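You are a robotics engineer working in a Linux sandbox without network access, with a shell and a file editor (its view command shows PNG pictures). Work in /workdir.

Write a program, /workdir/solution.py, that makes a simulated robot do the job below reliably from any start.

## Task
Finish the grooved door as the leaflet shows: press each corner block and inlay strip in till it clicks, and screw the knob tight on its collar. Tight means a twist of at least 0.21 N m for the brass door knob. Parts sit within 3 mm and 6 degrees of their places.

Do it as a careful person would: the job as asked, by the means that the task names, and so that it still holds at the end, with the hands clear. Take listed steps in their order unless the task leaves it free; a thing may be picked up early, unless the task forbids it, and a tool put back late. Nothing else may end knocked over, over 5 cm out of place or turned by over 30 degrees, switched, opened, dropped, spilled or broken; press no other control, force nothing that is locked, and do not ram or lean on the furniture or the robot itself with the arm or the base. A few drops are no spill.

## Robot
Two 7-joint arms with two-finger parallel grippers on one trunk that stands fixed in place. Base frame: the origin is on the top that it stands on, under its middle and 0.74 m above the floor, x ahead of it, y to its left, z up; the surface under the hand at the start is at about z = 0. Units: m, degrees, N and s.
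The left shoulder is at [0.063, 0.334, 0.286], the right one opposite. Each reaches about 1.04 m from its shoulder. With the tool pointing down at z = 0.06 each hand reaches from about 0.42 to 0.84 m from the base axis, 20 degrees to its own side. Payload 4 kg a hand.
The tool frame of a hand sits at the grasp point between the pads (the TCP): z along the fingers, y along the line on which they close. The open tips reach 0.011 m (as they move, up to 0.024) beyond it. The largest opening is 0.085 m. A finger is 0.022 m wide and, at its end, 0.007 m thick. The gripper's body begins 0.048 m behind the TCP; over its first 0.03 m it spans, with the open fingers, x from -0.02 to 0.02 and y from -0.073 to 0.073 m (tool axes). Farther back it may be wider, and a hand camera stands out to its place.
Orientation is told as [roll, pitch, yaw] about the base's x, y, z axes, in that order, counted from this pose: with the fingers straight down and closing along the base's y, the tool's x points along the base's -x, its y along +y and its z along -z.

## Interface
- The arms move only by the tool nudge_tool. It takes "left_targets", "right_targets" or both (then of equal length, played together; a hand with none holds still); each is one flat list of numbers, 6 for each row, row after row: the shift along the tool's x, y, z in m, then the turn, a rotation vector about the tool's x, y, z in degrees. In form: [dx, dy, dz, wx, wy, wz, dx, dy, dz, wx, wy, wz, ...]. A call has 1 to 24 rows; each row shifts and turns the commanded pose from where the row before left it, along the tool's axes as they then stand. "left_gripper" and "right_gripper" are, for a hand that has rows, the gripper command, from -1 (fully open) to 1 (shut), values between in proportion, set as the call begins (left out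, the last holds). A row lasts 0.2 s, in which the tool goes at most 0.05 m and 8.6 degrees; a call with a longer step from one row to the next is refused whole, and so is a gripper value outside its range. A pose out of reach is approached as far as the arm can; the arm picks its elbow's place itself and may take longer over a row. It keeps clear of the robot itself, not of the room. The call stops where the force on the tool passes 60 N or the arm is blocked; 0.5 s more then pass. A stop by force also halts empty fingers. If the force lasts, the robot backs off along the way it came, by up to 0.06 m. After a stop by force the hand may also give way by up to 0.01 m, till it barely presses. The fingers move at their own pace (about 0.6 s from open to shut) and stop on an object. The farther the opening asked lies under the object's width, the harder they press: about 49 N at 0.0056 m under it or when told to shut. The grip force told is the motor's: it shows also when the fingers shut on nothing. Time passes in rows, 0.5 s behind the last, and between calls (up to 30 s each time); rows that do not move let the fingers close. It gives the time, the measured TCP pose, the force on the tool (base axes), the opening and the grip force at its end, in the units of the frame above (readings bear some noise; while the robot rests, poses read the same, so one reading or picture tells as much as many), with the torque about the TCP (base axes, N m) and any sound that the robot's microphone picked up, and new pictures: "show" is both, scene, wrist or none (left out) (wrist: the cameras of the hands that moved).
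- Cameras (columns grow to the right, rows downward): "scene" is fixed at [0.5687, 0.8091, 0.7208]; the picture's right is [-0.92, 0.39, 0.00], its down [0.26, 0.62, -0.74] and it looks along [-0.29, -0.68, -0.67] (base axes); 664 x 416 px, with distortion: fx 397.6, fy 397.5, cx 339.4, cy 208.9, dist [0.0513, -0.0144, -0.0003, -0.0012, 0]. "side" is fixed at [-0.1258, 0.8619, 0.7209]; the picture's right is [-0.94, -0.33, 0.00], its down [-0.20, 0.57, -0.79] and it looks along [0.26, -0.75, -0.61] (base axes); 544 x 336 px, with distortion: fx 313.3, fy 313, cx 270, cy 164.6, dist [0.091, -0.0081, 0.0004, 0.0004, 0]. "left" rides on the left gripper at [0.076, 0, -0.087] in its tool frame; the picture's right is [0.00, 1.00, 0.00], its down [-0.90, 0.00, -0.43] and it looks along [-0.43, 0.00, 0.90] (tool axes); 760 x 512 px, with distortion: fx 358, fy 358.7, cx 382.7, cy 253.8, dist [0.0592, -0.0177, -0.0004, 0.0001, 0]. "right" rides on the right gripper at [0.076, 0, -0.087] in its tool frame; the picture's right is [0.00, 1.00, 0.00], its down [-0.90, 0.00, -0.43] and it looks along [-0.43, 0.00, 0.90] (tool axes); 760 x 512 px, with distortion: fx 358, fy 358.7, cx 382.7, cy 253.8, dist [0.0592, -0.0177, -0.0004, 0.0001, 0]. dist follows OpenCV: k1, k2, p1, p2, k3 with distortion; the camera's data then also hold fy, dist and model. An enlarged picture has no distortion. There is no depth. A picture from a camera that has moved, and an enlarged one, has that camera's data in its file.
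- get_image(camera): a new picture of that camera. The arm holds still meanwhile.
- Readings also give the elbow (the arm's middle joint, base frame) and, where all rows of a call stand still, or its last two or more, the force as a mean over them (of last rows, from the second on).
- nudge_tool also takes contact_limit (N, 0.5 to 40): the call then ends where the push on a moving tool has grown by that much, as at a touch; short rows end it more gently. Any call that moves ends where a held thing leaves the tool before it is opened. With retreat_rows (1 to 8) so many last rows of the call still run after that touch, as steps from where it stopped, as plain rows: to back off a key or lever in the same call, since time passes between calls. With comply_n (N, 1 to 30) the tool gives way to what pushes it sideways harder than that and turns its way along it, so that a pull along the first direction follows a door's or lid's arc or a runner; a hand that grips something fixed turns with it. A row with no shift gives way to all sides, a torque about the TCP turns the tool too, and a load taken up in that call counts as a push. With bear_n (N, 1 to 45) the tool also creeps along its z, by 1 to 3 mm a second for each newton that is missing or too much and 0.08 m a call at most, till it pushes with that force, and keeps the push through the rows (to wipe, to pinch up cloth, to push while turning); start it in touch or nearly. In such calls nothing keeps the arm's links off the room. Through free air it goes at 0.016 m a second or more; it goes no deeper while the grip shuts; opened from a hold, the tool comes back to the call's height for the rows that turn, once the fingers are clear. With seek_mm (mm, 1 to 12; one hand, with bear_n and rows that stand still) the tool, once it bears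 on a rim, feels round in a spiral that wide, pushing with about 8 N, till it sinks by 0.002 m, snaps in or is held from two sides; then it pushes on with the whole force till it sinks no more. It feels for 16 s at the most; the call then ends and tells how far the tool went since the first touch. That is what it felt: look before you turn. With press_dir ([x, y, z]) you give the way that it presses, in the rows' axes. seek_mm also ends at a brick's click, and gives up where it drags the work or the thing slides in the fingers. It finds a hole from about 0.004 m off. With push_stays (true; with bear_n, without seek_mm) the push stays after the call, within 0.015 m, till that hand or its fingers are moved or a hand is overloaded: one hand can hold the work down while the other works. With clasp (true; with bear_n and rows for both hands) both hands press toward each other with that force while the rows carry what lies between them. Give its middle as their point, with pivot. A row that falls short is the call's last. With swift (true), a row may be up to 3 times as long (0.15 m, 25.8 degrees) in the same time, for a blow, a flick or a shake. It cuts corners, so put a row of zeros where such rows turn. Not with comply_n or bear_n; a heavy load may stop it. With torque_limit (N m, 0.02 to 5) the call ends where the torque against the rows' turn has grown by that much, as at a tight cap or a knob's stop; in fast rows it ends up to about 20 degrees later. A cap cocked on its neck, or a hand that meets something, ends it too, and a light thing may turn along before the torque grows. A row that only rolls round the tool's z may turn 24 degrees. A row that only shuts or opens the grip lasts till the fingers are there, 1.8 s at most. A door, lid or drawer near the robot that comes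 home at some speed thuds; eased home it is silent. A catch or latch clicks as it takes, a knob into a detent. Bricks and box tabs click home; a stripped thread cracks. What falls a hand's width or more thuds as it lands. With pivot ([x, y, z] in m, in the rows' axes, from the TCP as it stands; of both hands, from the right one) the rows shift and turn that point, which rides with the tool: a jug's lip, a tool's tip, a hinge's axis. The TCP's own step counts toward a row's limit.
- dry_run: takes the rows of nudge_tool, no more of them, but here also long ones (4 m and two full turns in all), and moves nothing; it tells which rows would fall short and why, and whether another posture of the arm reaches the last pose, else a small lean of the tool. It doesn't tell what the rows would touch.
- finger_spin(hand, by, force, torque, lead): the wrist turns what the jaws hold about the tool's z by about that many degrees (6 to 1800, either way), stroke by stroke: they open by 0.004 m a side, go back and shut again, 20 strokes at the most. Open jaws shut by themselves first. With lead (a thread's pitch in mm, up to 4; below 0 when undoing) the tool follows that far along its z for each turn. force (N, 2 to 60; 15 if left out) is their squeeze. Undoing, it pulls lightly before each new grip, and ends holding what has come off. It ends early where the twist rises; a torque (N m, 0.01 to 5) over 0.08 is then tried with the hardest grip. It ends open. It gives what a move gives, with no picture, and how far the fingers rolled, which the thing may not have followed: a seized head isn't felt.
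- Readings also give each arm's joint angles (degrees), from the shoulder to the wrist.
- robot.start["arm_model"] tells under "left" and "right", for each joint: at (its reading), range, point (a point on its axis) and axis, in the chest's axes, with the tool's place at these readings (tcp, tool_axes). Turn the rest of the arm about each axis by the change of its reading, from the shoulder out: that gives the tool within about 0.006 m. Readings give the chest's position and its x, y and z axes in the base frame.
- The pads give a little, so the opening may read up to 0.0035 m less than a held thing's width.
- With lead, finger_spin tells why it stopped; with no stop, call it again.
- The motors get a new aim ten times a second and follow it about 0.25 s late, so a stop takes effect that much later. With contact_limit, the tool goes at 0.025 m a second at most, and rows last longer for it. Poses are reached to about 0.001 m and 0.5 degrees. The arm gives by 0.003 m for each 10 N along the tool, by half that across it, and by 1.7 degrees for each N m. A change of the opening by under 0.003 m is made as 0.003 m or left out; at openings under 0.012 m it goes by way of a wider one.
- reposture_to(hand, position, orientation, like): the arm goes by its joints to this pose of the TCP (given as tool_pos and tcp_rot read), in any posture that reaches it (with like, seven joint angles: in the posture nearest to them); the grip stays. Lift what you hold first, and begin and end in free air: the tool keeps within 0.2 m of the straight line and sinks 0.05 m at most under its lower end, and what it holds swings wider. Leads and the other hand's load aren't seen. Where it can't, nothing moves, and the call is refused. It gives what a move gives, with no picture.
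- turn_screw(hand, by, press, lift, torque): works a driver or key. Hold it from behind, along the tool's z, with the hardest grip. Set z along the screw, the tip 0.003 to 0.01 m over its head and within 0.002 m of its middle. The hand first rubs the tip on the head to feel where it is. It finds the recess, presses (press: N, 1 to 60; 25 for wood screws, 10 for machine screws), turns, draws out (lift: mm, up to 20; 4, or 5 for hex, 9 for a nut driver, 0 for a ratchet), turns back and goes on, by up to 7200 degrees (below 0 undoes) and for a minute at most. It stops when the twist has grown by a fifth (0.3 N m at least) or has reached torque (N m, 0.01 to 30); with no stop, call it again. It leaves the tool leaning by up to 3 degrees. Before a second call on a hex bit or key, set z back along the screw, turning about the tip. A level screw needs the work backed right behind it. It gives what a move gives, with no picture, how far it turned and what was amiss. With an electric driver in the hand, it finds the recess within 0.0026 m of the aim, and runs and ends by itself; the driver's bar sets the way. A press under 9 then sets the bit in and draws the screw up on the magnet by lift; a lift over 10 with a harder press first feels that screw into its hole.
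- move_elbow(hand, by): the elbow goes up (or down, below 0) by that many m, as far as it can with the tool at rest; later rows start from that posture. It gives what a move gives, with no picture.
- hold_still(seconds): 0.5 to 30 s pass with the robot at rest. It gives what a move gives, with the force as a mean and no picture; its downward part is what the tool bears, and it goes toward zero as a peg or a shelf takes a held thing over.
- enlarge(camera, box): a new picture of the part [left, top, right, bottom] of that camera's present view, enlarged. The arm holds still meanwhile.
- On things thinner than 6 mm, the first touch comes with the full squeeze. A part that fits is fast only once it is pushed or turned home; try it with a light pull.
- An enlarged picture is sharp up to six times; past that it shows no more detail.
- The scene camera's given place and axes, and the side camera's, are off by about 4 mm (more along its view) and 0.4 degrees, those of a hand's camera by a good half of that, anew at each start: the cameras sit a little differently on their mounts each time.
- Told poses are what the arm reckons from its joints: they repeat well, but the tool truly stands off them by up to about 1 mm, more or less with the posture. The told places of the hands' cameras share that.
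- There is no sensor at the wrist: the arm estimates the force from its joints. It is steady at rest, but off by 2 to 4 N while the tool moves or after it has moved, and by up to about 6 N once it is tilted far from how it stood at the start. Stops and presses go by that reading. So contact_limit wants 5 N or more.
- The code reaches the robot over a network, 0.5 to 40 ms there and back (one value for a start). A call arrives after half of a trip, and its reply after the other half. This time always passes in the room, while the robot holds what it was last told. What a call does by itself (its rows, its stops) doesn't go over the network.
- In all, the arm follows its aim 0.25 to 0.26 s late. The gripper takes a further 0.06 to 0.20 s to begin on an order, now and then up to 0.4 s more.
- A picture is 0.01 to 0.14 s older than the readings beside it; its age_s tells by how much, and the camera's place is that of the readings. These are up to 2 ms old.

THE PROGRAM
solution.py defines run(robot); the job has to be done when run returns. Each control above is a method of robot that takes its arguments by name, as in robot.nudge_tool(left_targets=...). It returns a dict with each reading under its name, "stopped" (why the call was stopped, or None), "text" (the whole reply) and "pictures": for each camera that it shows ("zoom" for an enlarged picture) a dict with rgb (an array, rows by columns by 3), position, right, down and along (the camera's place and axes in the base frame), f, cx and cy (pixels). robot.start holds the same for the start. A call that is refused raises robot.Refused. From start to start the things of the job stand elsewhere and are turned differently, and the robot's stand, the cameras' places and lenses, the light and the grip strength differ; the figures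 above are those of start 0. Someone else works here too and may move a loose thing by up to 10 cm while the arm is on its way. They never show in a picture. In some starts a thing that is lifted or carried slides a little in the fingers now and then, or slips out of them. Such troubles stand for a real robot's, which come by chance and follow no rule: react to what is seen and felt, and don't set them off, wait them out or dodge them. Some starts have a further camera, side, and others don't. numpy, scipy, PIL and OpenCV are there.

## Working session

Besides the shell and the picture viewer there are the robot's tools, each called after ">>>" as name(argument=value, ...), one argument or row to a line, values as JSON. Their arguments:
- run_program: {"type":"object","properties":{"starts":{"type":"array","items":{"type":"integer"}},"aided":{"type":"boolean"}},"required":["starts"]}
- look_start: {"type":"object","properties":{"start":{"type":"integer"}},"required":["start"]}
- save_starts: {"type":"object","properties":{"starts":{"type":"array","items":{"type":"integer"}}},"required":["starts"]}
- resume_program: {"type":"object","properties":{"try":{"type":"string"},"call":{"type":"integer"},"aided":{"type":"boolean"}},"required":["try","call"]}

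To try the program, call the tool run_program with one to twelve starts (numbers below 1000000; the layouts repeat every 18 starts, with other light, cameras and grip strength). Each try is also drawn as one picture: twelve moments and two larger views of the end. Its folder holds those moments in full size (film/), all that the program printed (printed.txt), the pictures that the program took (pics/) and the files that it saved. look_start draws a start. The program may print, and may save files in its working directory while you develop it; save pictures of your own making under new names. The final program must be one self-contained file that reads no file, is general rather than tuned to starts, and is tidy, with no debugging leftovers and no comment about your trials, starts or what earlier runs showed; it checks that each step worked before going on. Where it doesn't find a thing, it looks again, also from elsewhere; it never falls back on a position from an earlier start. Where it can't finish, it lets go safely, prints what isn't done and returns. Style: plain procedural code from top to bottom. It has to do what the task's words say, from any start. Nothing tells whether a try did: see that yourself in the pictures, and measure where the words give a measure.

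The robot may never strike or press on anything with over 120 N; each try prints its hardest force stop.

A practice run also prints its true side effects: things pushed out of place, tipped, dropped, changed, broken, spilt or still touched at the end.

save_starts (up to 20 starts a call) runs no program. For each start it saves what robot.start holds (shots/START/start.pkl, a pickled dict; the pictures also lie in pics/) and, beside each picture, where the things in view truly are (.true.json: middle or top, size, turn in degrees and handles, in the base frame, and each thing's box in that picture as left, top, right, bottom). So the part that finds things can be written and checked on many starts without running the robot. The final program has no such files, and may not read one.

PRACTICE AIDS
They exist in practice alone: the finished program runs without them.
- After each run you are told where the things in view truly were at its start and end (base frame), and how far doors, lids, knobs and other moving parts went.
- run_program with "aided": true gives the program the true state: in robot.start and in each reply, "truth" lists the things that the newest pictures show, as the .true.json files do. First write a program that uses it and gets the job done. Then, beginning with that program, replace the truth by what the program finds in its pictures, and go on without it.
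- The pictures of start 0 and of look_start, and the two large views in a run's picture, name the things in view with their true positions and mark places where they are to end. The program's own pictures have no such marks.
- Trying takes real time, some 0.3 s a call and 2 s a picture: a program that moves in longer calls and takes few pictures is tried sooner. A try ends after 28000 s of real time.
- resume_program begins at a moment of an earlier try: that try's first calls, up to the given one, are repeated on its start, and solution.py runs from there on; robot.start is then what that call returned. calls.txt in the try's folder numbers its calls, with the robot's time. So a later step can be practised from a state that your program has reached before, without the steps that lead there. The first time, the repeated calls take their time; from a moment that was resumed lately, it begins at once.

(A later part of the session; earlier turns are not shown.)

```bash
cd /workdir; cat dev/src/00_head* dev/src/10_geometry* dev/src/20_things* dev/src/30_arms*
```

```text
"""Finish the grooved door: corner blocks, inlay strips, collar and knob, in the leaflet's order.

Lengths are in metres, angles in degrees and forces in newtons. A pose is a 4x4 matrix in the base frame.
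A part's own frame has its origin in the middle of its underside, z up through its head and x along its length.
"""
from itertools import combinations, product
from types import SimpleNamespace

import cv2
import numpy as np
from numpy.linalg import inv, norm
from scipy.spatial import ConvexHull
from scipy.spatial.distance import cdist
from scipy.spatial.transform import Rotation

HANDS = ("left", "right")
OTHER = {"left": "right", "right": "left"}
X, Y, Z = np.eye(3)

# What the robot knows at the moment; run() fills it.
S = SimpleNamespace()


class Trouble(Exception):
    """A step did not work out; the caller looks again and tries anew."""


# ---------------------------------------------------------------- geometry

def shift(x=0.0, y=0.0, z=0.0):
    pose = np.eye(4)
    pose[:3, 3] = x, y, z
    return pose


def turn(axis, degrees):
    pose = np.eye(4)
    pose[:3, :3] = Rotation.from_rotvec(np.asarray(axis) * degrees, degrees=True).as_matrix()
    return pose


def twist(step):
    """The pose that a shift and a rotation vector lead to."""
    return shift(*step[:3]) @ turn(np.asarray(step[3:]), 1.0)


def step_between(start, end):
    """The shift and rotation vector from one pose to another, in the axes of the first."""
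    change = inv(start) @ end
    return np.r_[change[:3, 3], Rotation.from_matrix(change[:3, :3]).as_rotvec(degrees=True)]


def place(pose, points):
    return np.asarray(points) @ pose[:3, :3].T + pose[:3, 3]


def lean(axis):
    """Angle between a direction and straight up."""
    return np.degrees(np.arccos(np.clip(axis[2], -1, 1)))


def heading(axis):
    return np.degrees(np.arctan2(axis[1], axis[0]))


def stack(*levels):
    """Corners of a solid given as rectangles (z, half length, half width)."""
    return np.array([(sx * hx, sy * hy, z) for z, hx, hy in levels for sx in (-1, 1) for sy in (-1, 1)])


def lathe(*levels, sides=24):
    """Corners of a solid given as circles (z, radius)."""
    angles = np.arange(sides) * 2 * np.pi / sides
    return np.array([(r * np.cos(a), r * np.sin(a), z) for z, r in levels for a in angles])


def box(xs, ys, zs):
    return np.array(list(product(xs, ys, zs)), float)


def solid(corners):
    """The bounding planes of a convex solid, as rows (outward normal, offset)."""
    planes = ConvexHull(corners).equations
    repeated = np.triu(np.abs(planes[:, None] - planes).max(2) < 1e-6, 1).any(0)
    return planes[~repeated]


def moved(pose, solids):
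    return [planes @ inv(pose) for planes in solids]


def distance_to(solids, points):
    """Distance from each point to the nearest solid, never too large, and below zero inside."""
    nearest = np.full(points.shape[:-1], np.inf)
    for planes in solids:
        nearest = np.minimum(nearest, (points @ planes[:, :3].T + planes[:, 3]).max(-1))
    return nearest


def hidden(solids, points, eye, margin=0.0):
    """Which points a solid, grown by the margin, hides from the eye."""
    result = np.zeros(len(points), bool)
    for planes in solids:
        at_point = points @ planes[:, :3].T + planes[:, 3] - margin
        at_eye = planes[:, :3] @ eye + planes[:, 3] - margin
        crossing = at_point / (at_point - at_eye + 1e-12)
        enters = np.where(at_point > 0, np.where(at_eye > 0, 2.0, crossing), 0.0).max(1)
        leaves = np.where((at_point <= 0) & (at_eye > 0), crossing, 1.0).min(1)
        result |= enters < leaves
    return result


def make_shape(*pieces, lines=(), spacing=0.0015, most=12):
    """A thing made of convex pieces and of lines on upward faces, with sample points along its edges."""
    solids = [solid(corners) for corners in pieces]
    edges = [(np.array(a, float), np.array(b, float), Z, Z) for a, b in lines]
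    for corners, planes in zip(pieces, solids):
        touching = np.abs(corners @ planes[:, :3].T + planes[:, 3]) < 1e-7
        for i, j in combinations(range(len(planes)), 2):
            ends = corners[touching[:, i] & touching[:, j]]
            if len(ends) == 2:
                edges.append((ends[0], ends[1], planes[i, :3], planes[j, :3]))
    samples = []
    for a, b, face, next_face in edges:
        count = int(np.clip(norm(b - a) / spacing, 1, most))
        if 0.9 < face @ next_face < 0.9999:
            count = min(count, 3)
        samples += [(a + (b - a) * (k + 0.5) / count, (b - a) / norm(b - a), face, next_face) for k in range(count)]
    points, tangents, faces, next_faces = np.array(samples).transpose(1, 0, 2)
    bend = (faces * next_faces).sum(1)
    corners = np.vstack(pieces) if pieces else points
    return SimpleNamespace(pieces=pieces, solids=solids, points=points, tangents=tangents, faces=faces,
                           next_faces=next_faces, smooth=(bend > 0.9) & (bend < 0.9999), corners=corners,
                           middle=(corners.min(0) + corners.max(0)) / 2)


def rectangle(x, y, z, hx, hy):
    corners = [(x - hx, y - hy, z), (x + hx, y - hy, z), (x + hx, y + hy, z), (x - hx, y + hy, z)]
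    return list(zip(corners, corners[1:] + corners[:1]))


def circle(z, radius):
    corners = lathe((z, radius), sides=12)
    return list(zip(corners, np.roll(corners, 1, 0)))


# ---------------------------------------------------------------- the things of the job

TENON = 0.006
HEAD_TOP = 0.016
DOOR_TOP = 0.018
BOARD_TOP = 0.012
STUD_TOP = 0.036
STRIP_LENGTH = {"long strip": 0.215, "short strip": 0.111, "brass strip": 0.150}


def inlay_shape(hx, hy, tenon_x, tenon_y):
    """A chamfered head on a chamfered tenon or tongue."""
    head = stack((TENON, hx, hy), (0.014, hx, hy), (HEAD_TOP, hx - 0.002, hy - 0.002))
    tenon = stack((0, tenon_x - 0.0015, tenon_y - 0.0015), (0.0015, tenon_x, tenon_y), (TENON, tenon_x, tenon_y))
    return make_shape(head, tenon)


SHAPES = {kind: inlay_shape(length / 2, 0.006, length / 2 - 0.002, 0.0025) for kind, length in STRIP_LENGTH.items()}
SHAPES["block"] = inlay_shape(0.012, 0.012, 0.005, 0.005)
SHAPES["collar"] = make_shape(lathe((0, 0.017), (0.008, 0.017)), lines=circle(0.008, 0.0034))
SHAPES["knob"] = make_shape(lathe((0.016, 0.015), (0.026, 0.015), (0.030, 0.011)), lathe((0, 0.008), (0.016, 0.008)))

# Where the parts belong, in the leaflet's order, in the door's frame (on the table under its middle, stud towards -y).
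SEATS = ([("block", shift(x, y, DOOR_TOP - TENON)) for y in (-0.12, 0.12) for x in (0.068, -0.068)]
         + [("long strip", shift(x, 0, DOOR_TOP - TENON) @ turn(Z, 90)) for x in (0.068, -0.068)]
         + [("short strip", shift(0, y, DOOR_TOP - TENON)) for y in (-0.12, 0.12)]
         + [("brass strip", shift(0, 0, DOOR_TOP - TENON) @ turn(Z, 90)),
            ("collar", shift(0, -0.16, DOOR_TOP)), ("knob", shift(0, -0.16, DOOR_TOP + 0.008))])

DOOR_LINES = sum([rectangle(0, 0, DOOR_TOP, 0.108, 0.19), rectangle(0, 0, DOOR_TOP, 0.0027, 0.0732)]
                 + [rectangle(x, y, DOOR_TOP, 0.0052, 0.0052) for x in (-0.068, 0.068) for y in (-0.12, 0.12)]
                 + [rectangle(x, 0, DOOR_TOP, 0.0027, 0.1057) for x in (-0.068, 0.068)]
                 + [rectangle(0, y, DOOR_TOP, 0.0537, 0.0027) for y in (-0.12, 0.12)], [])
DOOR = make_shape(lines=DOOR_LINES, spacing=0.003, most=30)
DOOR_SLAB = solid(stack((0, 0.108, 0.19), (DOOR_TOP, 0.108, 0.19)))
CLEATS = [solid(stack((0, hx, hy), (0.013, hx, hy))) for hx, hy in ((0.124, 0.058), (0.041, 0.206))]
STUD = solid(lathe((DOOR_TOP, 0.0033), (STUD_TOP, 0.0033), sides=8) + [0, -0.16, 0])
TABLE_X, TABLE_Y = (-0.38, 0.42), (-0.625, 0.625)
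TABLE_TOP = np.array([[0, 0, 1.0, 0]])
WALLS = [np.array([[-1.0, 0, 0, TABLE_X[1] + 0.01]]), np.array([[0, 1.0, 0, -TABLE_Y[0] + 0.01]])]

BOARDS = {"short board": make_shape(stack((0, 0.1275, 0.0525), (BOARD_TOP, 0.1275, 0.0525)), spacing=0.005, most=30),
          "long board": make_shape(stack((0, 0.115, 0.065), (BOARD_TOP, 0.115, 0.065)), spacing=0.005, most=30)}

# The leaflet leans back from its lower edge; its frame lies under the middle of that edge.
LEAFLET_FACE = np.array([(0, -0.21, 0.003), (0, 0.21, 0.003), (0.151, 0.21, 0.265), (0.151, -0.21, 0.265)])
LEAFLET = make_shape(lines=list(zip(LEAFLET_FACE, np.roll(LEAFLET_FACE, 1, 0))), spacing=0.005, most=40)
LEAFLET_SIDES = make_shape(lines=[LEAFLET_FACE[1:3], LEAFLET_FACE[::3]], spacing=0.005, most=40)
LEAFLET_BODY = solid(np.vstack([LEAFLET_FACE, LEAFLET_FACE[2:] + [0.008, 0, 0], box((0, 0.195), (-0.21, 0.21), [0])]))
LEAFLET_ZONE = solid(np.vstack([LEAFLET_FACE * [1, 1.8, 1], box((0, 0.4), (-0.38, 0.38), [0])]) + [0.12, 0, 0])

# The camera mast between the arms, in the base frame.
MAST = [solid(lathe((0, 0.053), (0.085, 0.053), sides=12)),
        solid(box((-0.12, 0.079), (-0.028, 0.028), (0.075, 0.105))),
        solid(np.vstack([lathe((0.1, 0.022), sides=8), lathe((0.74, 0.028), sides=8) + [-0.165, 0, 0]])),
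        solid(box((-0.2, -0.03), (-0.06, 0.06), (0.72, 0.95)))]

PAD_HALF_WIDTH = 0.011
PAD_LENGTH = 0.0375
WIDEST = 0.0852
CAMERA_MOUNT = shift(0.076, 0, -0.087) @ turn(Y, -25.5) @ turn(Z, 90)


def tip_depth(opening):
    """How far the finger tips reach beyond the TCP."""
    return np.sqrt(0.0575 ** 2 - (opening / 2 - 0.0055) ** 2) - 0.033


def finger_pieces(opening):
    """Corners of both fingers' pads, then of their backs and links, and of the palm, in the tool frame."""
    a, tip = opening / 2, tip_depth(opening)
    pad = box((-PAD_HALF_WIDTH, PAD_HALF_WIDTH), (a, a + 0.007), (tip - PAD_LENGTH, tip))
    back = [(0.009, a + 0.007, tip - 0.004), (0.009, a + 0.013, tip - 0.009), (0.009, a + 0.016, tip - 0.04),
            (0.009, a + 0.007, tip - 0.04)]
    link = [(0.0135, a, tip - 0.039), (0.0135, a + 0.028, tip - 0.036), (0.0135, a + 0.035, tip - 0.045),
            (0.02, a, tip - 0.062), (0.02, 0.065 + a / 4, -0.064), (0.02, 0.005, -0.09), (0.02, 0.05 + a / 2, -0.095)]
    finger = [pad] + [np.vstack([piece, np.array(piece) * [-1, 1, 1]]) for piece in (back, link)]
    return [piece * [1, side, 1] for piece in finger for side in (1, -1)] + [box((-0.02, 0.02), (-0.04, 0.04), (-0.1, -0.046))]


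# ---------------------------------------------------------------- the arms: reach and clearance

DOWN = turn(Y, 180)
SWIVELS = np.arange(-75, 76, 15.0)
TRAVEL_FLOOR = TABLE_TOP - [0, 0, 0, 0.04]
NO_SPHERES = np.zeros((0, 4))
ARM_MARGIN = 0.01  # the robot keeps this much room round an arm's links from the other arm

# Spheres round the links, as (joint, next joint, share of the way, radius), and round the hand, as (x, y, z, radius).
LINK_SPHERES = np.array([(0, 1, s, 0.05) for s in (-1.0, -0.6, -0.2, 0.2, 0.6, 1.0)]
                        + [(1, 3, s, 0.052) for s in np.linspace(0.12, 1, 8)]
                        + [(3, 5, s, 0.047) for s in np.linspace(0.17, 1, 6)]
                        + [(5, 6, s, 0.044) for s in (0.25, 0.5, 0.75, 1.0)])
TRUNK_SPHERES = 12
HAND_SPHERES = np.array([(0, 0, -0.118, 0.042), (0.083, 0, -0.097, 0.025), (-0.04, 0, -0.1, 0.028),
                         (0.058, -0.025, -0.151, 0.028), (0.058, 0.025, -0.151, 0.028),
                         (0, -0.047, -0.07, 0.028), (0, 0, -0.072, 0.029), (0, 0.047, -0.07, 0.028)])


def read_arm(start, hand):
    """The arm with all joints at zero, where it stands straight up and its axes are z and y in turn."""
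    model = start["arm_model"][hand]
    points = np.array(model["point"] + [model["tcp"]]) + start["chest position"]
    axes = np.vstack([model["axis"], model["tool_axes"]])
    for joint, angle in enumerate(model["at"]):
        back = turn(axes[joint] / norm(axes[joint]), -angle)
        points[joint + 1:] = place(back, points[joint + 1:] - points[joint]) + points[joint]
        axes[joint + 1:] = place(back, axes[joint + 1:])
    limits = np.array(model["range"], float) + np.outer([5, 5, 5, 2, 5, 4, 8], [1, -1])
    limits[0], limits[[3, 5], 0] = (-145, 145), (14, 12)
    return SimpleNamespace(points=points, signs=np.round(axes[:7].sum(1)), tool=np.round(axes[7:].T), limits=limits)


def spin(axis, radians):
    return Rotation.from_rotvec(np.outer(np.nan_to_num(radians), axis)).as_matrix()


def forward(hand, joints):
    """The joints' places and the tool's pose for each row of joint angles."""
    arm = S.arms[hand]
    angles = np.radians(np.atleast_2d(joints)) * arm.signs
    points, axes = [np.tile(arm.points[0], (len(angles), 1))], np.eye(3)
    for joint in range(7):
        axes = axes @ spin(Y if joint % 2 else Z, angles[:, joint])
        points.append(points[-1] + axes @ (arm.points[joint + 1] - arm.points[joint]))
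    tools = np.tile(np.eye(4), (len(angles), 1, 1))
    tools[:, :3, :3], tools[:, :3, 3] = axes @ arm.tool, points[-1]
    return np.stack(points, 1), tools


def inverse(hand, pose):
    """Joint angles with the elbow up for each swivel of the third joint; NaN where that is out of reach."""
    arm = S.arms[hand]
    points = arm.points
    upper, fore, wrist_to_tool = np.diff(points[[1, 3, 5, 7], 2])
    out, back = np.diff(points[[0, 2, 5], 1])
    wrist = pose[:3, 3] - wrist_to_tool * pose[:3, 2] - [*points[0, :2], points[1, 2]]
    a3 = np.radians(SWIVELS) * arm.signs[2]
    cosine, sine = 2 * upper * fore, 2 * out * fore * np.sin(a3)
    rest = wrist @ wrist - out ** 2 - back ** 2 - upper ** 2 - fore ** 2 - 2 * out * back * np.cos(a3)
    with np.errstate(invalid="ignore"):
        a4 = np.arctan2(sine, cosine) + np.arccos(rest / np.hypot(cosine, sine))
        ahead = fore * np.sin(a4) * np.cos(a3) - back * np.sin(a3)
        aside = out + fore * np.sin(a4) * np.sin(a3) + back * np.cos(a3)
        radial = np.sqrt(wrist[0] ** 2 + wrist[1] ** 2 - aside ** 2)
    a2 = np.arctan2(radial, wrist[2]) - np.arctan2(ahead, upper + fore * np.cos(a4))
    a1 = np.arctan2(wrist[1], wrist[0]) - np.arctan2(aside, radial)
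    left = (spin(Z, a1) @ spin(Y, a2) @ spin(Z, a3) @ spin(Y, a4)).transpose(0, 2, 1) @ pose[:3, :3] @ arm.tool.T
    a5, a7 = np.arctan2(left[:, 1, 2], left[:, 0, 2]), np.arctan2(left[:, 2, 1], -left[:, 2, 0])
    a6 = np.arccos(np.clip(left[:, 2, 2], -1, 1))
    joints = (np.degrees(np.stack([a1, a2, a3, a4, a5, a6, a7], 1)) * arm.signs + 180) % 360 - 180
    joints[~((joints >= arm.limits[:, 0]) & (joints <= arm.limits[:, 1])).all(1)] = np.nan
    return joints


def follow(hand, joints, poses):
    """The postures that the arm takes when its tool is led through close poses: it turns its joints as little as it can."""
    postures = []
    for pose in poses:
        for share in (0.5, 1.0):
            tools = forward(hand, joints + np.eye(8, 7, -1) * 0.01)[1]
            changes = inv(tools[0]) @ tools[1:]
            jacobian = np.c_[changes[:, :3, 3], np.degrees(changes[:, [2, 0, 1], [1, 2, 0]])].T / 0.01
            joints = joints + share * np.linalg.pinv(jacobian) @ step_between(tools[0], pose)
        postures.append(joints)
    return np.array(postures)


def poses_through(start, poses, stride=0.048):
    """Poses a row apart that lead from the start through the given ones in straight lines."""
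    result = []
    for pose in poses:
        step = step_between(start, pose)
        count = max(1, int(np.ceil(max(norm(step[:3]) / stride, norm(step[3:]) / 8.4))))
        result += [start @ twist(step * (k + 1) / count) for k in range(count)]
        start = pose
    return result


def spheres(hand, joints, extra=NO_SPHERES):
    """Centres and radii of the spheres round an arm, its hand, and extra spheres in the tool frame."""
    points, tools = forward(hand, joints)
    first, second = LINK_SPHERES[:, :2].astype(int).T
    links = points[:, first] + (points[:, second] - points[:, first]) * LINK_SPHERES[:, 2:3]
    local = np.vstack([HAND_SPHERES, extra])
    carried = local[:, :3] @ tools[:, :3, :3].transpose(0, 2, 1) + tools[:, None, :3, 3]
    return np.concatenate([links, carried], 1), np.r_[LINK_SPHERES[:, 3], local[:, 3]]


def finger_spheres(opening, load=None):
    """Spheres round the fingers and the part that they hold."""
    a, tip = opening / 2, tip_depth(opening)
    result = [(0, side * (a + out), tip - back, radius) for side in (-1, 1)
              for out, back, radius in ((0.004, 0.008, 0.014), (0.006, 0.027, 0.015), (0.016, 0.048, 0.022))]
    if load:
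        half = STRIP_LENGTH.get(load.kind, 0) / 2
        along = SHAPES[load.kind].middle + np.outer(np.linspace(-half, half, 1 + int(half / 0.011)), X)
        result += [(*point, 0.011 if half else 0.02) for point in place(load.grip, along)]
    return np.array(result)


def finger_points(opening):
    """Points on the fingers' outsides, in the tool frame, for close work."""
    profile = [(0, 0), (0, 0.004), (0, 0.009), (0, 0.015), (0.0035, 0), (0.0068, 0), (0.0075, 0.004), (0.0125, 0.009),
               (0.0135, 0.015), (0.0145, 0.023), (0.016, 0.033), (0.028, 0.036), (0.035, 0.045)]
    return np.array([(x * (PAD_HALF_WIDTH if out < 0.008 or back > 0.035 else 0.009), side * (opening / 2 + out),
                      tip_depth(opening) - back) for x in np.linspace(-1, 1, 7) for out, back in profile for side in (-1, 1)])


def tall_things():
    return MAST + S.leaflet + moved(S.door, WALLS)


def trunks():
    return [solid(lathe((0, 0.048), (0.3, 0.048), sides=12) + S.arms[hand].points[0] * [1, 1, 0]) for hand in HANDS]


def board_solids():
    return [planes for board in S.boards for planes in moved(board.pose, BOARDS[board.kind].solids)]


def seated_parts():
    return [SimpleNamespace(kind=kind, pose=S.door @ seat) for kind, seat in SEATS[:S.done]]


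def solids_of(parts):
    return [planes for part in parts for planes in moved(part.pose, SHAPES[part.kind].solids)]


def things_near(point, but=None, reach=0.2):
    """The solids near a place that fingers have to keep off."""
    solids = [TABLE_TOP] + moved(S.door, [DOOR_SLAB, STUD] + CLEATS) + board_solids() + tall_things() + trunks()
    solids += solids_of(part for part in S.loose + seated_parts() if part is not but)
    return [planes for planes in solids if distance_to([planes], point[None])[0] < reach]


def hand_fits(tool, solids):
    """Whether the hand's body and camera keep off the solids."""
    return (distance_to(solids, place(tool, HAND_SPHERES[:, :3])) - HAND_SPHERES[:, 3]).min() > 0.005


def arm_solids(hand):
    """Rough solids round an arm and its hand, for telling what they hide from a camera."""
    points = forward(hand, joints_of(hand))[0][0]
    ends = [points[0] * [1, 1, 0], points[1], points[3], points[5], points[7] + (points[6] - points[7]) * 0.6]
    ball = lathe((-0.055, 0.03), (-0.02, 0.06), (0.02, 0.06), (0.055, 0.03), sides=6)
    fingers = moved(tool_pose(hand), [solid(piece) for piece in finger_pieces(opening_of(hand))])
    return [solid(np.vstack([a + ball, b + ball])) for a, b in zip(ends, ends[1:])] + fingers


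def clearance(hand, joints, extra=NO_SPHERES, floor=TABLE_TOP, beside=None):
    """For each row of joint angles, the least gap between the arm and tall things, the floor, itself and the other arm.

    The other arm is taken as it stands, or in the posture given as beside.
    """
    centres, radii = spheres(hand, joints, extra)
    other = OTHER[hand]
    if beside:
        theirs, their_radii = spheres(other, beside.joints, finger_spheres(0.016))
    else:
        theirs, their_radii = spheres(other, joints_of(other), finger_spheres(opening_of(other), S.load[other]))
    gaps = distance_to(tall_things() + [floor], centres[:, 6:]) - radii[6:]
    apart = np.add.outer(*(ARM_MARGIN * (np.arange(len(each)) < len(LINK_SPHERES)) for each in (radii, their_radii)))
    between = cdist(centres[:, 6:].reshape(-1, 3), theirs[0]).reshape(*gaps.shape, -1) - their_radii - apart[6:]
    outer = len(LINK_SPHERES) - 4
    within = (norm(centres[:, outer:, None] - centres[:, None, :TRUNK_SPHERES], axis=-1)
              - radii[outer:, None] - radii[:TRUNK_SPHERES])
    return np.minimum(np.minimum(gaps, between.min(2) - radii[6:]).min(1), within.min((1, 2)))


def best_posture(hand, poses, extra=NO_SPHERES, floor=TABLE_TOP, beside=None):
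    """The easiest posture that carries the tool through all the poses, with its cost; None if there is none.

    The other arm is taken to be parked, or in the posture given as beside.
    """
    joints = np.array([inverse(hand, pose) for pose in poses])
    usable = (np.abs(np.diff(joints, axis=0, prepend=joints[:1])) < 90).all((0, 2))
    if not usable.any():
        return None
    joints = joints[:, usable]
    gap = clearance(hand, joints.reshape(-1, 7), extra, floor, beside or S.parking[OTHER[hand]]).reshape(len(poses), -1).min(0)
    limits = S.arms[hand].limits
    room = np.minimum(joints - limits[:, 0], limits[:, 1] - joints).min(0)
    cost = (np.maximum(0, 1 - room / [20, 20, 20, 8, 20, 15, 20]).sum(1) + (joints[0, :, 2] / 60) ** 2
            + 3 * np.maximum(0, 1 - gap / 0.03) + np.abs(joints[0] - joints_of(hand)).max(1) / 250)
    for shunned in S.shunned:
        cost += 3 * (shunned.hand == hand) * (np.abs(joints[0] - shunned.joints)[:, :4].max(1) < 20)
    cost[gap < 0.008] = np.inf
    best = cost.argmin()
    if np.isfinite(cost[best]):
        return SimpleNamespace(hand=hand, joints=joints[0, best], cost=cost[best], poses=poses, gap=gap[best])


def cheapest(choices):
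    return min(filter(None, choices), key=lambda choice: choice.cost, default=None)


def joint_line(start, end, degrees=2.5):
    return np.linspace(start, end, 2 + int(np.abs(end - start).max() / degrees))


def off_table(points):
    """How far points lie outside the part of the table from which a fallen thing can be picked up."""
    x, y, _ = place(inv(S.door), points).T
    behind_leaflet = 0.015 - distance_to(S.leaflet, points * [1, 1, 0] + [-0.12, 0, 0.001])
    return np.max([TABLE_X[0] - x, x - TABLE_X[1], TABLE_Y[0] - y, y - TABLE_Y[1], behind_leaflet - 0.04], axis=0)


def passage_check(hand, goal):
    """A test whether postures on the way to the goal leave enough room; less will do close to a narrow start or goal."""
    extra = finger_spheres(opening_of(hand), S.load[hand])
    ends = np.array([joints_of(hand), goal])
    end_gaps = clearance(hand, ends, extra, TRAVEL_FLOOR) - 0.003
    end_places = forward(hand, ends)[0][:, -1]

    def leaves_room(postures):
        places = forward(hand, postures)[0][:, -1]
        from_ends = norm(places[:, None] - end_places, axis=-1)
        if S.load[hand] and (off_table(places) > np.maximum(off_table(end_places).max() + 0.01, -0.04)).any():
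            return False
        needed = np.minimum(0.025, (end_gaps + 0.15 * from_ends).min(1))
        return (clearance(hand, postures, extra, TRAVEL_FLOOR) >= needed).all()

    return leaves_room


def plan_route(hand, goal):
    """Postures to go through, by straight lines in the joints, that keep the arm and its load clear of everything."""
    start, leaves_room = joints_of(hand), passage_check(hand, goal)

    def is_clear(a, b):
        return leaves_room(joint_line(a, b))

    def branch_to(via, tree):
        nearest = sorted(tree[1:], key=lambda path: np.abs(path[-1] - via).sum())[:2]
        return next((path + [via] for path in tree[:1] + nearest if is_clear(path[-1], via)), None)

    if is_clear(start, goal):
        return [goal]
    trees, routes = ([[start]], [[goal]]), []
    for attempt in range(1500):
        spread = S.random.uniform(4, min(50, 10 + attempt / 8)) * np.array([1, 1, 0.2, 1, 0.5, 0.7, 1])
        tree = min(trees, key=len)
        around = tree[S.random.integers(len(tree))][-1] if attempt % 2 else start + (goal - start) * S.random.random()
        via = np.clip(S.random.normal(around, spread), *S.arms[hand].limits.T)
        if not leaves_room(via):
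            continue
        outward, inward = (branch_to(via, tree) for tree in trees)
        if outward and inward:
            routes.append(outward + inward[-2::-1])
        elif outward or inward:
            trees[inward is not None].append(outward or inward)
        if len(routes) >= 8:
            break
    if not routes:
        raise Trouble("no clear way for the %s arm" % hand)
    return min(routes, key=lambda route: np.abs(np.diff(route, axis=0)).sum())[1:]
```

```bash
cd /workdir; cat dev/src/40_motion* dev/src/60_grasping*
```

```text
# ---------------------------------------------------------------- moving

def tool_pose(hand):
    pose = shift(*S.reading[hand + "_tool_pos"])
    pose[:3, :3] = Rotation.from_euler("xyz", S.reading[hand + "_tcp_rot"], degrees=True).as_matrix()
    return pose @ DOWN


def joints_of(hand):
    return np.array(S.reading[hand + "_joint angles"], float)


def opening_of(hand):
    return float(np.clip(S.reading[hand + "_grip_width"], 0, WIDEST))


def force_on(hand):
    return np.array(S.reading[hand + "_force"], float)


def down_for(hand):
    """Straight down, in the tool's axes."""
    return (-tool_pose(hand)[2, :3]).tolist()


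def command(control, **arguments):
    """Runs one of the robot's controls, keeps its readings and counts the snaps heard."""
    try:
        S.reading = getattr(S.robot, control)(**arguments)
    except S.robot.Refused as refusal:
        raise Trouble("%s was refused: %s" % (control, refusal))
    S.snaps += sum(line.count("snap") for line in S.reading["text"].splitlines() if line.startswith("heard"))
    return S.reading


def nudge(hand, rows, **options):
    """Plays rows of steps; tells whether a stop or the arm's reach ended them."""
    for first in range(0, len(rows), 24):
        flat = [float(value) for row in rows[first:first + 24] for value in row]
        reply = command("nudge_tool", **{hand + "_targets": flat}, **options)
        if reply["stopped"] or "out of reach" in reply["text"]:
            return True
    return False


def rows_through(hand, poses, stride=0.048):
    """Rows that take the tool from where it is through the poses, in straight lines."""
    poses = [tool_pose(hand)] + poses_through(tool_pose(hand), poses, stride)
    return [step_between(a, b) for a, b in zip(poses, poses[1:])]


def is_at(hand, pose, distance, angle):
    error = step_between(tool_pose(hand), pose)
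    return norm(error[:3]) <= distance and norm(error[3:]) <= angle


def move_through(hand, poses, stride=0.048, **options):
    """Straight moves that must not be stopped."""
    if nudge(hand, rows_through(hand, poses, stride), **options):
        raise Trouble("the %s hand was stopped on its way" % hand)


def move(hand, pose, stride=0.03, **options):
    move_through(hand, [pose], stride, **options)


def move_exactly(hand, pose, distance=0.0007, angle=0.4):
    for _ in range(4):
        if is_at(hand, pose, distance, angle):
            return
        move(hand, pose)
    if not is_at(hand, pose, 0.004, 2):
        raise Trouble("the %s hand did not get to its place" % hand)


def rise(hand, height):
    """Lifts the tool straight up, also when it was pressing."""
    goal = shift(0, 0, height) @ tool_pose(hand)
    move(hand, goal, 0.015)
    if goal[2, 3] - tool_pose(hand)[2, 3] > 0.004:
        move(hand, goal)


def has_lost_load(hand):
    return bool(S.load[hand]) and opening_of(hand) < S.load[hand].width - 0.006


def check_load(hand):
    if has_lost_load(hand):
        raise Trouble("the %s slipped out of the fingers" % S.load[hand].kind)


def back_off():
    """After a mishap: notes what the hands still hold, and draws them away from whatever they are at."""
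    command("hold_still", seconds=1)
    for hand in HANDS:
        if has_lost_load(hand):
            S.load[hand], S.lost_at = None, tool_pose(hand)[:3, 3]
        elif S.load[hand]:
            S.load[hand].mishaps += 1
    for hand in sorted(HANDS, key=lambda hand: bool(S.load[hand])):
        if tool_pose(hand)[2, 3] < 0.075:
            nudge(hand, rows_through(hand, [shift(0, 0, 0.045) @ tool_pose(hand)], 0.015))
        elif not S.load[hand] and norm(tool_pose(hand)[:3, 3] - tool_pose(OTHER[hand])[:3, 3]) < 0.2:
            nudge(hand, [np.array([0, 0, -0.015, 0, 0, 0])] * 3)


def set_opening(hand, opening):
    """Opens or shuts the fingers, and waits until they rest."""
    for _ in range(3):
        before = opening_of(hand)
        if abs(before - opening) < 0.0012:
            return
        nudge(hand, [np.zeros(6)], **{hand + "_gripper": float(np.clip(1 - 2 * opening / WIDEST, -1, 1))})
        if abs(opening_of(hand) - before) < 0.0003:
            return


def poses_along(hand, route):
    """Tool poses, a row apart, along straight lines in the joints."""
    poses = []
    for start, end in zip(route, route[1:]):
        fine = forward(hand, np.linspace(start, end, 13))[1]
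        steps = np.array([step_between(a, b) for a, b in zip(fine, fine[1:])])
        count = int(np.ceil(12 * max(norm(steps[:, :3], axis=1).max() / 0.044, norm(steps[:, 3:], axis=1).max() / 7.8)))
        poses += list(forward(hand, np.linspace(start, end, max(count, 1) + 1))[1][1:])
    return poses


def take_posture(hand, joints):
    """Moves an arm by its joints, or by rows along the same way if the robot declines that."""
    pose = forward(hand, joints)[1][0]
    angles = Rotation.from_matrix((pose @ DOWN)[:3, :3]).as_euler("xyz", degrees=True)
    try:
        command("reposture_to", hand=hand, position=pose[:3, 3].tolist(), orientation=angles.tolist(), like=joints.tolist())
    except Trouble:
        move_through(hand, poses_along(hand, [joints_of(hand), joints]))
    if S.reading["stopped"]:
        raise Trouble("the %s hand was stopped on its way" % hand)


def travel(posture):
    """Takes an arm through free air to a posture: by rows where they lead it well, else by its joints."""
    hand = posture.hand
    route = [joints_of(hand)] + plan_route(hand, posture.joints)
    poses = poses_along(hand, route)
    postures = follow(hand, route[0], poses + poses_through(poses[-1], posture.poses))
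    way, work = postures[:len(poses)], postures[len(poses):]
    low, high = S.arms[hand].limits.T
    if ((postures > np.minimum(low, route[0] - 1)) & (postures < np.maximum(high, route[0] + 1))).all() \
            and np.abs(way[-1] - posture.joints).max() < 60 and passage_check(hand, posture.joints)(way) \
            and clearance(hand, work).min() > min(posture.gap, 0.02) - 0.003:
        move_through(hand, poses)
    else:
        for start, end in zip(route, route[1:]):
            for joints in joint_line(start, end, 60)[1:]:
                take_posture(hand, joints)
    move_exactly(hand, posture.poses[0], 0.004, 2)


def find_parking(hand):
    """A posture well out to the arm's own side."""
    outwards = 1 if hand == "left" else -1
    for bearing, height in product((60, 45, 30, 15, 0, -15), (0.2, 0.34)):
        pose = shift(*S.arms[hand].points[0, :2], height) @ turn(Z, outwards * bearing) @ shift(0.3) @ turn(Z, 180) @ DOWN
        joints = inverse(hand, pose)[len(SWIVELS) // 2]
        centres, radii = spheres(hand, joints, finger_spheres(WIDEST))
        if np.isfinite(joints).all() and (distance_to(tall_things(), centres[0]) - radii).min() > 0.03:
            return SimpleNamespace(hand=hand, joints=joints, poses=[pose], gap=0.03)
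    return SimpleNamespace(hand=hand, joints=joints_of(hand), poses=[tool_pose(hand)], gap=0.0)


def is_parked(hand):
    return is_at(hand, S.parking[hand].poses[0], 0.02, 10)


def park(hand):
    if not is_parked(hand):
        travel(S.parking[hand])


def go_alone(posture):
    """Takes an arm to a posture, with the other one out of its way; a posture that it misses is shunned from then on."""
    park(OTHER[posture.hand])
    S.shunned.append(posture)
    travel(posture)
    S.shunned.pop()


# ---------------------------------------------------------------- choosing a grip

# How low fingers may reach on a part, in its own frame, so that they stay above the door when it is seated.
LOWEST_TIP = {"block": TENON + 0.0015, "collar": 0.0012, "knob": 0.012, **{kind: TENON + 0.0015 for kind in STRIP_LENGTH}}
SYMMETRY = {"block": 90, "collar": 30, "knob": 30, **{kind: 180 for kind in STRIP_LENGTH}}
HOVER, SEAT_HOVER = 0.045, 0.075
MOST_SLANT = 56


def ways_to_hold(kind):
    """For each way: the pads' axes at the middle of the faces held, in the part's frame, and points on those faces."""
    if kind in STRIP_LENGTH:
        reach = STRIP_LENGTH[kind] / 2 - 0.012
        holds = [(shift(x, 0, z) @ turn(X, roll), width, 0.007, 0.004, least)
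                 for x in np.linspace(-reach, reach, 1 + 2 * int(reach / 0.01))
                 for roll, z, width, least in ((0, 0.010, 0.012, 0.3), (90, 0.008, 0.016, 0.7))]
        tilts = [side + tilt for side in (0, 180) for tilt in range(-45, 46, 15)]
    else:
        z, width, half_length, half_height, apart = {"block": (0.010, 0.024, 0.012, 0.004, 90), "knob": (0.021, 0.030, 0.001, 0.005, 22.5),
                                                     "collar": (0.004, 0.034, 0.001, 0.004, 22.5)}[kind]
        holds = [(turn(Z, yaw) @ shift(0, 0, z), width, half_length, half_height, 0.15 if kind == "block" else 0.4)
                 for yaw in np.arange(0, 180, apart)]
        tilts = np.arange(-180, 180, 15)
    ways = []
    for (frame, width, half_length, half_height, least), tilt in product(holds, tilts):
        face = box(np.linspace(-half_length, half_length, 9), [0], np.linspace(-half_height, half_height, 9))
        ways.append(SimpleNamespace(frame=frame @ DOWN @ turn(Y, tilt), width=width, face=place(turn(Y, -tilt), face), least=least))
    return ways


def rests_for(kind, tool):
    """The ways in which a part can be laid down by a tool with that pose in the part's frame, the most upright first."""
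    if kind in STRIP_LENGTH:
        rests = [turn(X, roll) for roll in (90, -90, 180, 0)]
    else:
        rests = [np.eye(4)] + [turn(X, 90) @ turn(Z, yaw - heading(tool[:3, 1])) for yaw in (0, 180)] + [turn(X, 180)]
    rests = [shift(0, 0, -place(rest, SHAPES[kind].corners)[:, 2].min()) @ rest for rest in rests]
    slants = [lean(-(rest @ tool)[:3, 2]) for rest in rests]
    return [rest for rest, slant in zip(rests, slants) if slant <= max(MOST_SLANT, min(slants))]


def firmest_grip(kind, way, pose, solids, for_seat):
    """Shifts the pads on a part at a pose to where they hold most of it and keep off the solids; None if they cannot.

    The finger tips leave room for seating the part, or else for laying it down more upright.
    """
    shifts = box(np.arange(-0.009, 0.0091, 0.003), [0], np.arange(-0.01, 0.0071, 0.0005))
    on_pad = way.face - shifts[:, None]
    held = (np.clip((PAD_HALF_WIDTH - np.abs(on_pad[..., 0])) / 0.003, 0, 1) * np.clip(0.5 - on_pad[..., 2] / 0.001, 0, 1)).mean(1)
    cost = 2 * (1 - held) + 20 * np.abs(shifts[:, 0]) + 10 * np.abs(shifts[:, 2])
    shifts[:, 2] -= tip_depth(way.width)
    tips = place(way.frame, shifts[:, None] + [(x, 0, tip_depth(way.width)) for x in (-PAD_HALF_WIDTH, PAD_HALF_WIDTH)])
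    usable = (held >= way.least) & (place(pose, tips)[..., 2].min(1) > 0.0012)
    if for_seat:
        usable &= tips[..., 2].min(1) > LOWEST_TIP[kind] - 1e-6
    elif kind not in STRIP_LENGTH:
        usable &= place(rests_for(kind, way.frame)[0], tips)[..., 2].min(1) > 0.003
    shifts, cost = shifts[usable], cost[usable]

    def gaps(opening, back=0.0):
        return distance_to(solids, place(pose @ way.frame, shifts[:, None] + finger_points(opening) - back * Z)).min(1, initial=1)

    cost = np.where(gaps(way.width) > 0.001, cost, np.inf)
    best = None
    for spare, penalty in ((0.007, 0), (0.0045, 0.3), (0.003, 0.7), (0.002, 1.2)):
        opening = way.width + 2 * spare
        if np.isfinite(cost).any() and (not best or cost.min() + penalty < best.cost):
            free = np.where(np.minimum(gaps(opening), gaps(opening, 0.01)) > 0.001, cost + penalty, np.inf)
            if free.min() < (best.cost if best else np.inf):
                best = SimpleNamespace(tool=way.frame @ shift(*shifts[free.argmin()]), opening=opening, cost=free.min())
    if best:
        fingers = place(pose @ best.tool, finger_points(best.opening))
        best.cost += sum(0.5 for leeway in (0.003, 0.006) if distance_to(solids, fingers + lathe((0, leeway), sides=4)[:, None]).min() < 0)
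    return best


def shows_an_end(hand, load):
    """Whether the hand's camera sees an end of the strip that it holds."""
    lens, ends = lens_at(hand, np.eye(4)), spine_of(SimpleNamespace(kind=load.kind, pose=load.grip))[[0, -1]]
    return (in_picture(lens, project(lens, ends)[0], 20) & (ends[:, 0] > 0.025)).any()


def plan_seating(hand, load, seat):
    """The posture in which a hand best puts its load on the seat; None if it cannot, held as it is."""
    if lean(-load.grip[2, :3]) > 50 or (load.kind in STRIP_LENGTH and not shows_an_end(hand, load)):
        return None
    solids, choices = things_near((S.door @ seat)[:3, 3]), []
    for yaw in range(0, 360, SYMMETRY[load.kind]):
        goal = S.door @ seat @ turn(Z, yaw) @ inv(load.grip)
        if distance_to(solids, place(goal, finger_points(load.width + 0.006))).min() > -0.0015 and hand_fits(goal, solids):
            posture = best_posture(hand, [shift(0, 0, SEAT_HOVER) @ goal, goal])
            if posture:
                lens = lens_at(hand, posture.poses[0])
                door_seen = in_picture(lens, project(lens, place(S.door, DOOR.points))[0], 80).mean()
                posture.seat, posture.cost = seat @ turn(Z, yaw), posture.cost + max(0, 1 - door_seen / 0.25)
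                choices.append(posture)
    return cheapest(choices)


def plan_grasp(part, seat):
    """The best hand and grip for a part: one that can take it to its seat, or else one from which to grip it anew."""
    options = []
    for way in ways_to_hold(part.kind):
        slant, off_top, off_middle = lean(-(part.pose @ way.frame)[:3, 2]), lean(-way.frame[:3, 2]), abs(way.frame[0, 3])
        if slant < MOST_SLANT:
            if off_top < 50:
                options.append((slant / 40 + off_top / 40 + off_middle / 0.05, way, True))
            if part.kind in STRIP_LENGTH:
                options.append((5 + slant / 40 + max(0, 0.043 - off_middle) / 0.015 + off_middle / 0.2, way, False))
            else:
                options.append((6 + slant / 60 + off_top / 200 + lean(rests_for(part.kind, way.frame)[0][:3, 2]) / 22, way, False))
    solids, best = things_near(middle_of(part), part), None
    for base_cost, way, direct in sorted(options, key=lambda option: option[0]):
        if best and base_cost + 1.5 > best.cost:
            break
        grip = firmest_grip(part.kind, way, part.pose, solids, direct)
        for hand, flip in product(HANDS, (0, 180)) if grip else ():
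            tool = part.pose @ grip.tool @ turn(Z, flip)
            posture = hand_fits(tool, solids) and best_posture(hand, [tool @ shift(0, 0, -HOVER), tool, shift(0, 0, HOVER) @ tool])
            if posture:
                posture.load = SimpleNamespace(kind=part.kind, grip=inv(tool) @ part.pose, width=way.width)
                posture.opening = grip.opening
                posture.cost += base_cost + grip.cost + reach_cost(hand, tool[:3, 3]) - 0.5 + (part.failures - 1) * S.random.random()
                if direct and (not best or posture.cost < best.cost):
                    seating = plan_seating(hand, posture.load, seat)
                    posture.cost += 0.5 * seating.cost if seating else np.inf
                if posture.cost < (best.cost if best else np.inf):
                    best = posture
    return best


# ---------------------------------------------------------------- picking up, handing over and setting down

def feel_towards(hand, pose, stride=0.004, limit=8):
    """Moves slowly to a pose and stops at a touch; tells how far from it the tool ended."""
    nudge(hand, rows_through(hand, [pose], stride), contact_limit=limit)
    check_load(hand)
    return norm(tool_pose(hand)[:3, 3] - pose[:3, 3])


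def close_on(hand, load):
    """Shuts the fingers; if they do not find the width that they should, they open again."""
    before = opening_of(hand)
    set_opening(hand, 0)
    if not load.width - 0.0036 < opening_of(hand) < load.width + 0.002:
        set_opening(hand, before)
        raise Trouble("the fingers did not close properly on the %s" % load.kind)
    S.load[hand], load.mishaps = load, 0


def let_go(hand, spare=0.004):
    load, S.load[hand] = S.load[hand], None
    set_opening(hand, load.width + 2 * spare)


def pick_up(part, plan):
    """Grips a part that was just examined, and lifts it."""
    hand, load, shape = plan.hand, plan.load, SHAPES[part.kind]
    set_opening(hand, plan.opening)
    go_alone(plan)
    view, blockers = look(hand, corners_of(part)), moved(S.door, [DOOR_SLAB]) + board_solids()
    spread = [0.003, 0.003, 0.004, 4, 4, 3] if part.propped else [0.002, 0.002, 0.0005, 1, 1, 2]
    both = fit(shape, part.pose, [part.view, view], spread, [0.002, 0.001, 0.0005][not part.propped:], None, blockers)
    result = fit(shape, both.pose, [view], [0.002, 0.002, 1e-4, 0.2, 0.2, 2], [0.001, 0.0005, 0.00025], None, blockers)
    if result.share < 0.3:
        raise Trouble("the %s is no longer where it was" % part.kind)
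    part.pose = result.pose
    tool = part.pose @ inv(load.grip)
    move(hand, tool @ shift(0, 0, -0.026))
    move_exactly(hand, tool @ shift(0, 0, -0.022))
    if feel_towards(hand, tool) > 0.0025:
        raise Trouble("the fingers met something on the way to the %s" % part.kind)
    load.grip = inv(tool_pose(hand)) @ part.pose
    close_on(hand, load)
    S.loose = [other for other in S.loose if other is not part]
    move(hand, shift(0, 0, 0.012) @ tool_pose(hand), 0.004)
    move(hand, shift(0, 0, HOVER) @ tool_pose(hand))
    check_load(hand)


def see_load(hand, holder, view):
    """Measures in a view how a held part lies now; a part that slid has stayed flat between the pads."""
    load = S.load[holder]
    shape, tool = SHAPES[load.kind], tool_pose(holder)
    spread = [0.004, 0.001, 0.003, 1.5, 5, 1.5] if hand == holder else [0.005, 0.003, 0.004, 1.5, 5, 1.5]
    blurs = [0.002, 0.001, 0.0005, 0.00025, 0.00015]

    def slid(pose, *slides):
        about = tool @ shift(0, 0, 0.02)
        return [about @ shift(x, 0, z) @ turn(Y, angle) @ inv(about) @ pose for x, z, angle in product(*slides)]

    result = fit(shape, tool @ load.grip, [view], spread, blurs, tool)
    if result.share < 0.6:
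        result = best_fit(shape, slid(tool @ load.grip, (-0.008, 0, 0.008), (0, 0.004), (-12, 0, 12)), [view], spread, blurs, tool)
    if load.kind in STRIP_LENGTH:
        result = best_fit(shape, slid(result.pose, (-0.002, 0, 0.002), [0], (-2, 0, 2)), [view],
                          [0.002, 0.001, 0.002, 1.5, 2, 1.5], blurs[2:], tool)
    if result.share < 0.4:
        raise Trouble("the %s was not made out in the hand" % load.kind)
    return result.pose


def measure_grip(hand):
    load = S.load[hand]
    view = look(hand, place(tool_pose(hand) @ load.grip, SHAPES[load.kind].corners))
    load.grip = inv(view.tool) @ see_load(hand, hand, view)
    return view


def plan_handover(giver, seat):
    """Postures in which the other hand can take a strip by the sides of its head, if possible ready for its seat."""
    taker, given, grips = OTHER[giver], S.load[giver], []
    for way, flip in product(ways_to_hold(given.kind), (0, 180)):
        off_top = lean(-way.frame[:3, 2])
        if off_top < 35 and abs(way.frame[0, 3] - inv(given.grip)[0, 3]) > 0.038:
            grip = firmest_grip(given.kind, way, shift(0, 0, 1), [], True)
            load = SimpleNamespace(kind=given.kind, grip=inv(grip.tool @ turn(Z, flip)), width=way.width)
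            hand_spheres = np.vstack([HAND_SPHERES, finger_spheres(0.024)])
            gap = (cdist(*(place(inv(each.grip), hand_spheres[:, :3]) for each in (given, load)))
                   - hand_spheres[:, 3] - hand_spheres[:, 3:]).min()
            if gap > 0.008 and shows_an_end(taker, load):
                load.cost = off_top / 20 + abs(way.frame[0, 3]) / 0.03 + 2 * max(0, 1 - gap / 0.025)
                grips.append(load)
    grips = sorted(grips, key=lambda load: load.cost)[:24]
    for load in grips:
        load.cost += 0 if plan_seating(taker, load, seat) else 10
    choices = []
    for load in sorted(grips, key=lambda load: load.cost)[:4]:
        into_strip = given.grip[2, :3] + load.grip[2, :3]
        level = turn(X, -90 - heading(into_strip[1:])) if norm(into_strip[1:]) > 0.3 else turn(X, 90)
        for _ in range(60):
            spot = S.random.uniform((0.18, -0.2, 0.1), (0.42, 0.2, 0.26))
            pose = shift(*spot) @ turn(Z, S.random.uniform(0, 360)) @ turn(X, S.random.normal(0, 12)) @ level
            giving, taking = pose @ inv(given.grip), pose @ inv(load.grip)
            first = best_posture(giver, [giving, giving @ shift(0, 0, -0.08)], finger_spheres(given.width, given), TRAVEL_FLOOR)
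            second = first and best_posture(taker, [taking @ shift(0, 0, -0.1), taking], finger_spheres(0.024), TRAVEL_FLOOR, first)
            if second and off_table(spot[None])[0] < -0.04:
                narrow = max(0, 1 - clearance(taker, second.joints, beside=first)[0] / 0.06)
                choices.append(SimpleNamespace(giving=first, taking=second, load=load,
                                               cost=load.cost + first.cost + second.cost + 5 * spot[2] + 2 * narrow))
        if len(choices) >= 6:
            break
    return cheapest(choices)


def hand_over(plan):
    """Passes a strip to the other hand."""
    giver, taker, load = plan.giving.hand, plan.taking.hand, plan.load
    set_opening(taker, load.width + 0.016)
    go_alone(plan.giving)
    travel(plan.taking)
    for back in (0.05, 0.022):
        move_exactly(taker, tool_pose(giver) @ S.load[giver].grip @ inv(load.grip) @ shift(0, 0, -back), 0.0015, 0.7)
        S.load[giver].grip = inv(tool_pose(giver)) @ see_load(taker, giver, look(taker))
    strip = tool_pose(giver) @ S.load[giver].grip
    if feel_towards(taker, strip @ inv(load.grip)) > 0.0025:
        raise Trouble("the fingers met something on the way to the %s" % load.kind)
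    load.grip = inv(tool_pose(taker)) @ strip
    close_on(taker, load)
    let_go(giver, 0.008)
    move(giver, tool_pose(giver) @ shift(0, 0, -0.08), 0.015)
    check_load(taker)


def overhang(load, rest):
    """How far the finger tips reach below a held part in a rest."""
    return max(0.0, -place(rest @ inv(load.grip), finger_points(load.width))[:, 2].min())


def plan_laying(hand, rest):
    """The posture in which a hand best lays its load on a free spot in a rest, with a view to the next grip; or None."""
    load, shape, cells, choices = S.load[hand], SHAPES[S.load[hand].kind], table_cells(), []
    solids = [planes for planes in things_near(S.door[:3, 3], reach=1.0) if planes is not TABLE_TOP]
    room = np.minimum(distance_to(solids, cells), -off_table(cells) - 0.02)
    cells = cells[np.argsort(norm(cells - tool_pose(hand)[:3, 3], axis=1) - 10 * np.minimum(room, 0.05))]
    for attempt in range(600):
        axes = turn(Z, S.random.uniform(0, 360)) @ rest
        cell = cells[S.random.integers(min(len(cells), 30 + attempt))]
        pose = shift(*(cell - place(axes, shape.middle))[:2]) @ axes
        part, tool = SimpleNamespace(kind=load.kind, pose=pose, failures=1), shift(0, 0, overhang(load, rest)) @ pose @ inv(load.grip)
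        if distance_to(solids, np.vstack([place(tool, finger_points(load.width + 0.012)), spine_of(part)])).min() < 0.012:
            continue
        posture = hand_fits(tool, solids) and best_posture(hand, [shift(0, 0, HOVER) @ tool, tool, tool @ shift(0, 0, -HOVER)])
        if posture:
            next_grasp = plan_grasp(part, SEATS[S.done][1])
            posture.cost += reach_cost(hand, cell) + (2 * next_grasp.cost if next_grasp else 100)
            choices.append(posture)
        if len(choices) == 20:
            break
    return cheapest(choices)


def set_down(hand):
    """Lays the held part on a free spot, as nearly upright as the grip allows."""
    load = S.load[hand]
    rests = sorted(rests_for(load.kind, inv(load.grip)), key=lambda rest: max(overhang(load, rest), 0.004))
    plan = next(filter(None, (plan_laying(hand, rest) for rest in rests)), None)
    if not plan:
        raise Trouble("no free spot for the %s" % load.kind)
    go_alone(plan)
    move(hand, shift(0, 0, 0.012) @ plan.poses[1])
    feel_towards(hand, plan.poses[1], 0.002, 6)
    part = SimpleNamespace(kind=load.kind, pose=tool_pose(hand) @ load.grip, merit=1.0, failures=0)
    part.seen, part.yaw = middle_of(part), heading(part.pose[:3, 0] if abs(part.pose[2, 0]) < 0.7 else part.pose[:3, 1])
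    S.loose.append(part)
    let_go(hand, 0.006)
    move(hand, plan.poses[2])


def tips_at(point, yaw, tilt):
    """The tool pose in which the lowest edge of the shut fingers is at a point."""
    axes = turn(Z, yaw) @ turn(Y, tilt) @ DOWN
    points = place(axes, finger_points(0))
    return shift(*(point - points[points[:, 2] < points[:, 2].min() + 1e-4].mean(0))) @ axes


def plan_drag(part, change, obstacles):
    """The posture in which shut fingers best press on a part and slide it by a level change; None if they cannot."""
    section = place(part.pose, SHAPES[part.kind].corners * [part.kind not in STRIP_LENGTH, 1, 1])
    top, up = section[section[:, 2] > section[:, 2].max() - 0.001].mean(0), shift(0, 0, HOVER)
    for along in np.unique(np.array([0, 0.2, 0.4]) * STRIP_LENGTH.get(part.kind, 0)):
        choices = []
        for side, yaw, tilt in product({along, -along}, part.yaw + np.arange(0, 360, 45), (0, 20, -20, 40, -40)):
            start = tips_at(top + side * part.pose[:3, 0], yaw, tilt)
            end = shift(*change) @ start
            track = place(start, finger_points(0)) + np.linspace(0, 1, 10)[:, None, None] * change
            if distance_to(obstacles, track).min() > 0.002 and hand_fits(start, obstacles) and hand_fits(end, obstacles):
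                choices += [best_posture(hand, [up @ start, start, end, up @ end]) for hand in HANDS]
        if cheapest(choices):
            return cheapest(choices)


def drag(part, seat):
    """Slides a part that cannot be gripped where it lies to where it can, or at least to a more open place."""
    obstacles = [planes for planes in things_near(middle_of(part), part, 0.3) if planes is not TABLE_TOP]
    spine, pose, changes, best = spine_of(part), part.pose, [], None
    room = min(distance_to(obstacles, spine).min(), SHAPES[part.kind].corners[:, 1].max() + 0.004) - 0.001
    for distance, way in product((0.02, 0.04, 0.07, 0.1), place(turn(Z, part.yaw), lathe((0, 1), sides=12))):
        track = spine + np.linspace(0, distance, 20)[:, None, None] * way
        if distance_to(obstacles, track).min() > room and off_table(track[-1]).max() < max(-0.02, off_table(spine).max()):
            openness = np.minimum(distance_to(obstacles, track[-1] + 0.01 * Z), 0.08).mean()
            changes.append((openness - 0.3 * distance + 0.003 * part.failures * S.random.random(), distance * way))
    for _, change in sorted(changes, key=lambda each: -each[0])[:16]:
        plan = plan_drag(part, change, obstacles)
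        part.pose = shift(*change) @ pose
        helps = plan and plan_grasp(part, seat)
        part.pose, best = pose, plan if helps else best or plan
        if helps:
            break
    if not best:
        raise Trouble("the %s can be neither gripped nor slid" % part.kind)
    hand, (_, start, end, _) = best.hand, best.poses
    go_alone(best)
    set_opening(hand, 0)
    if feel_towards(hand, shift(0, 0, -0.004) @ start, 0.004, 5) < 0.007:
        nudge(hand, [np.zeros(6)] * 3, bear_n=6, press_dir=down_for(hand))
        nudge(hand, rows_through(hand, [end @ inv(start) @ tool_pose(hand)], 0.002), bear_n=6, press_dir=down_for(hand))
        part.pose = shift(*(tool_pose(hand) - start)[:2, 3]) @ pose
        part.seen = middle_of(part)
    rise(hand, HOVER)
```

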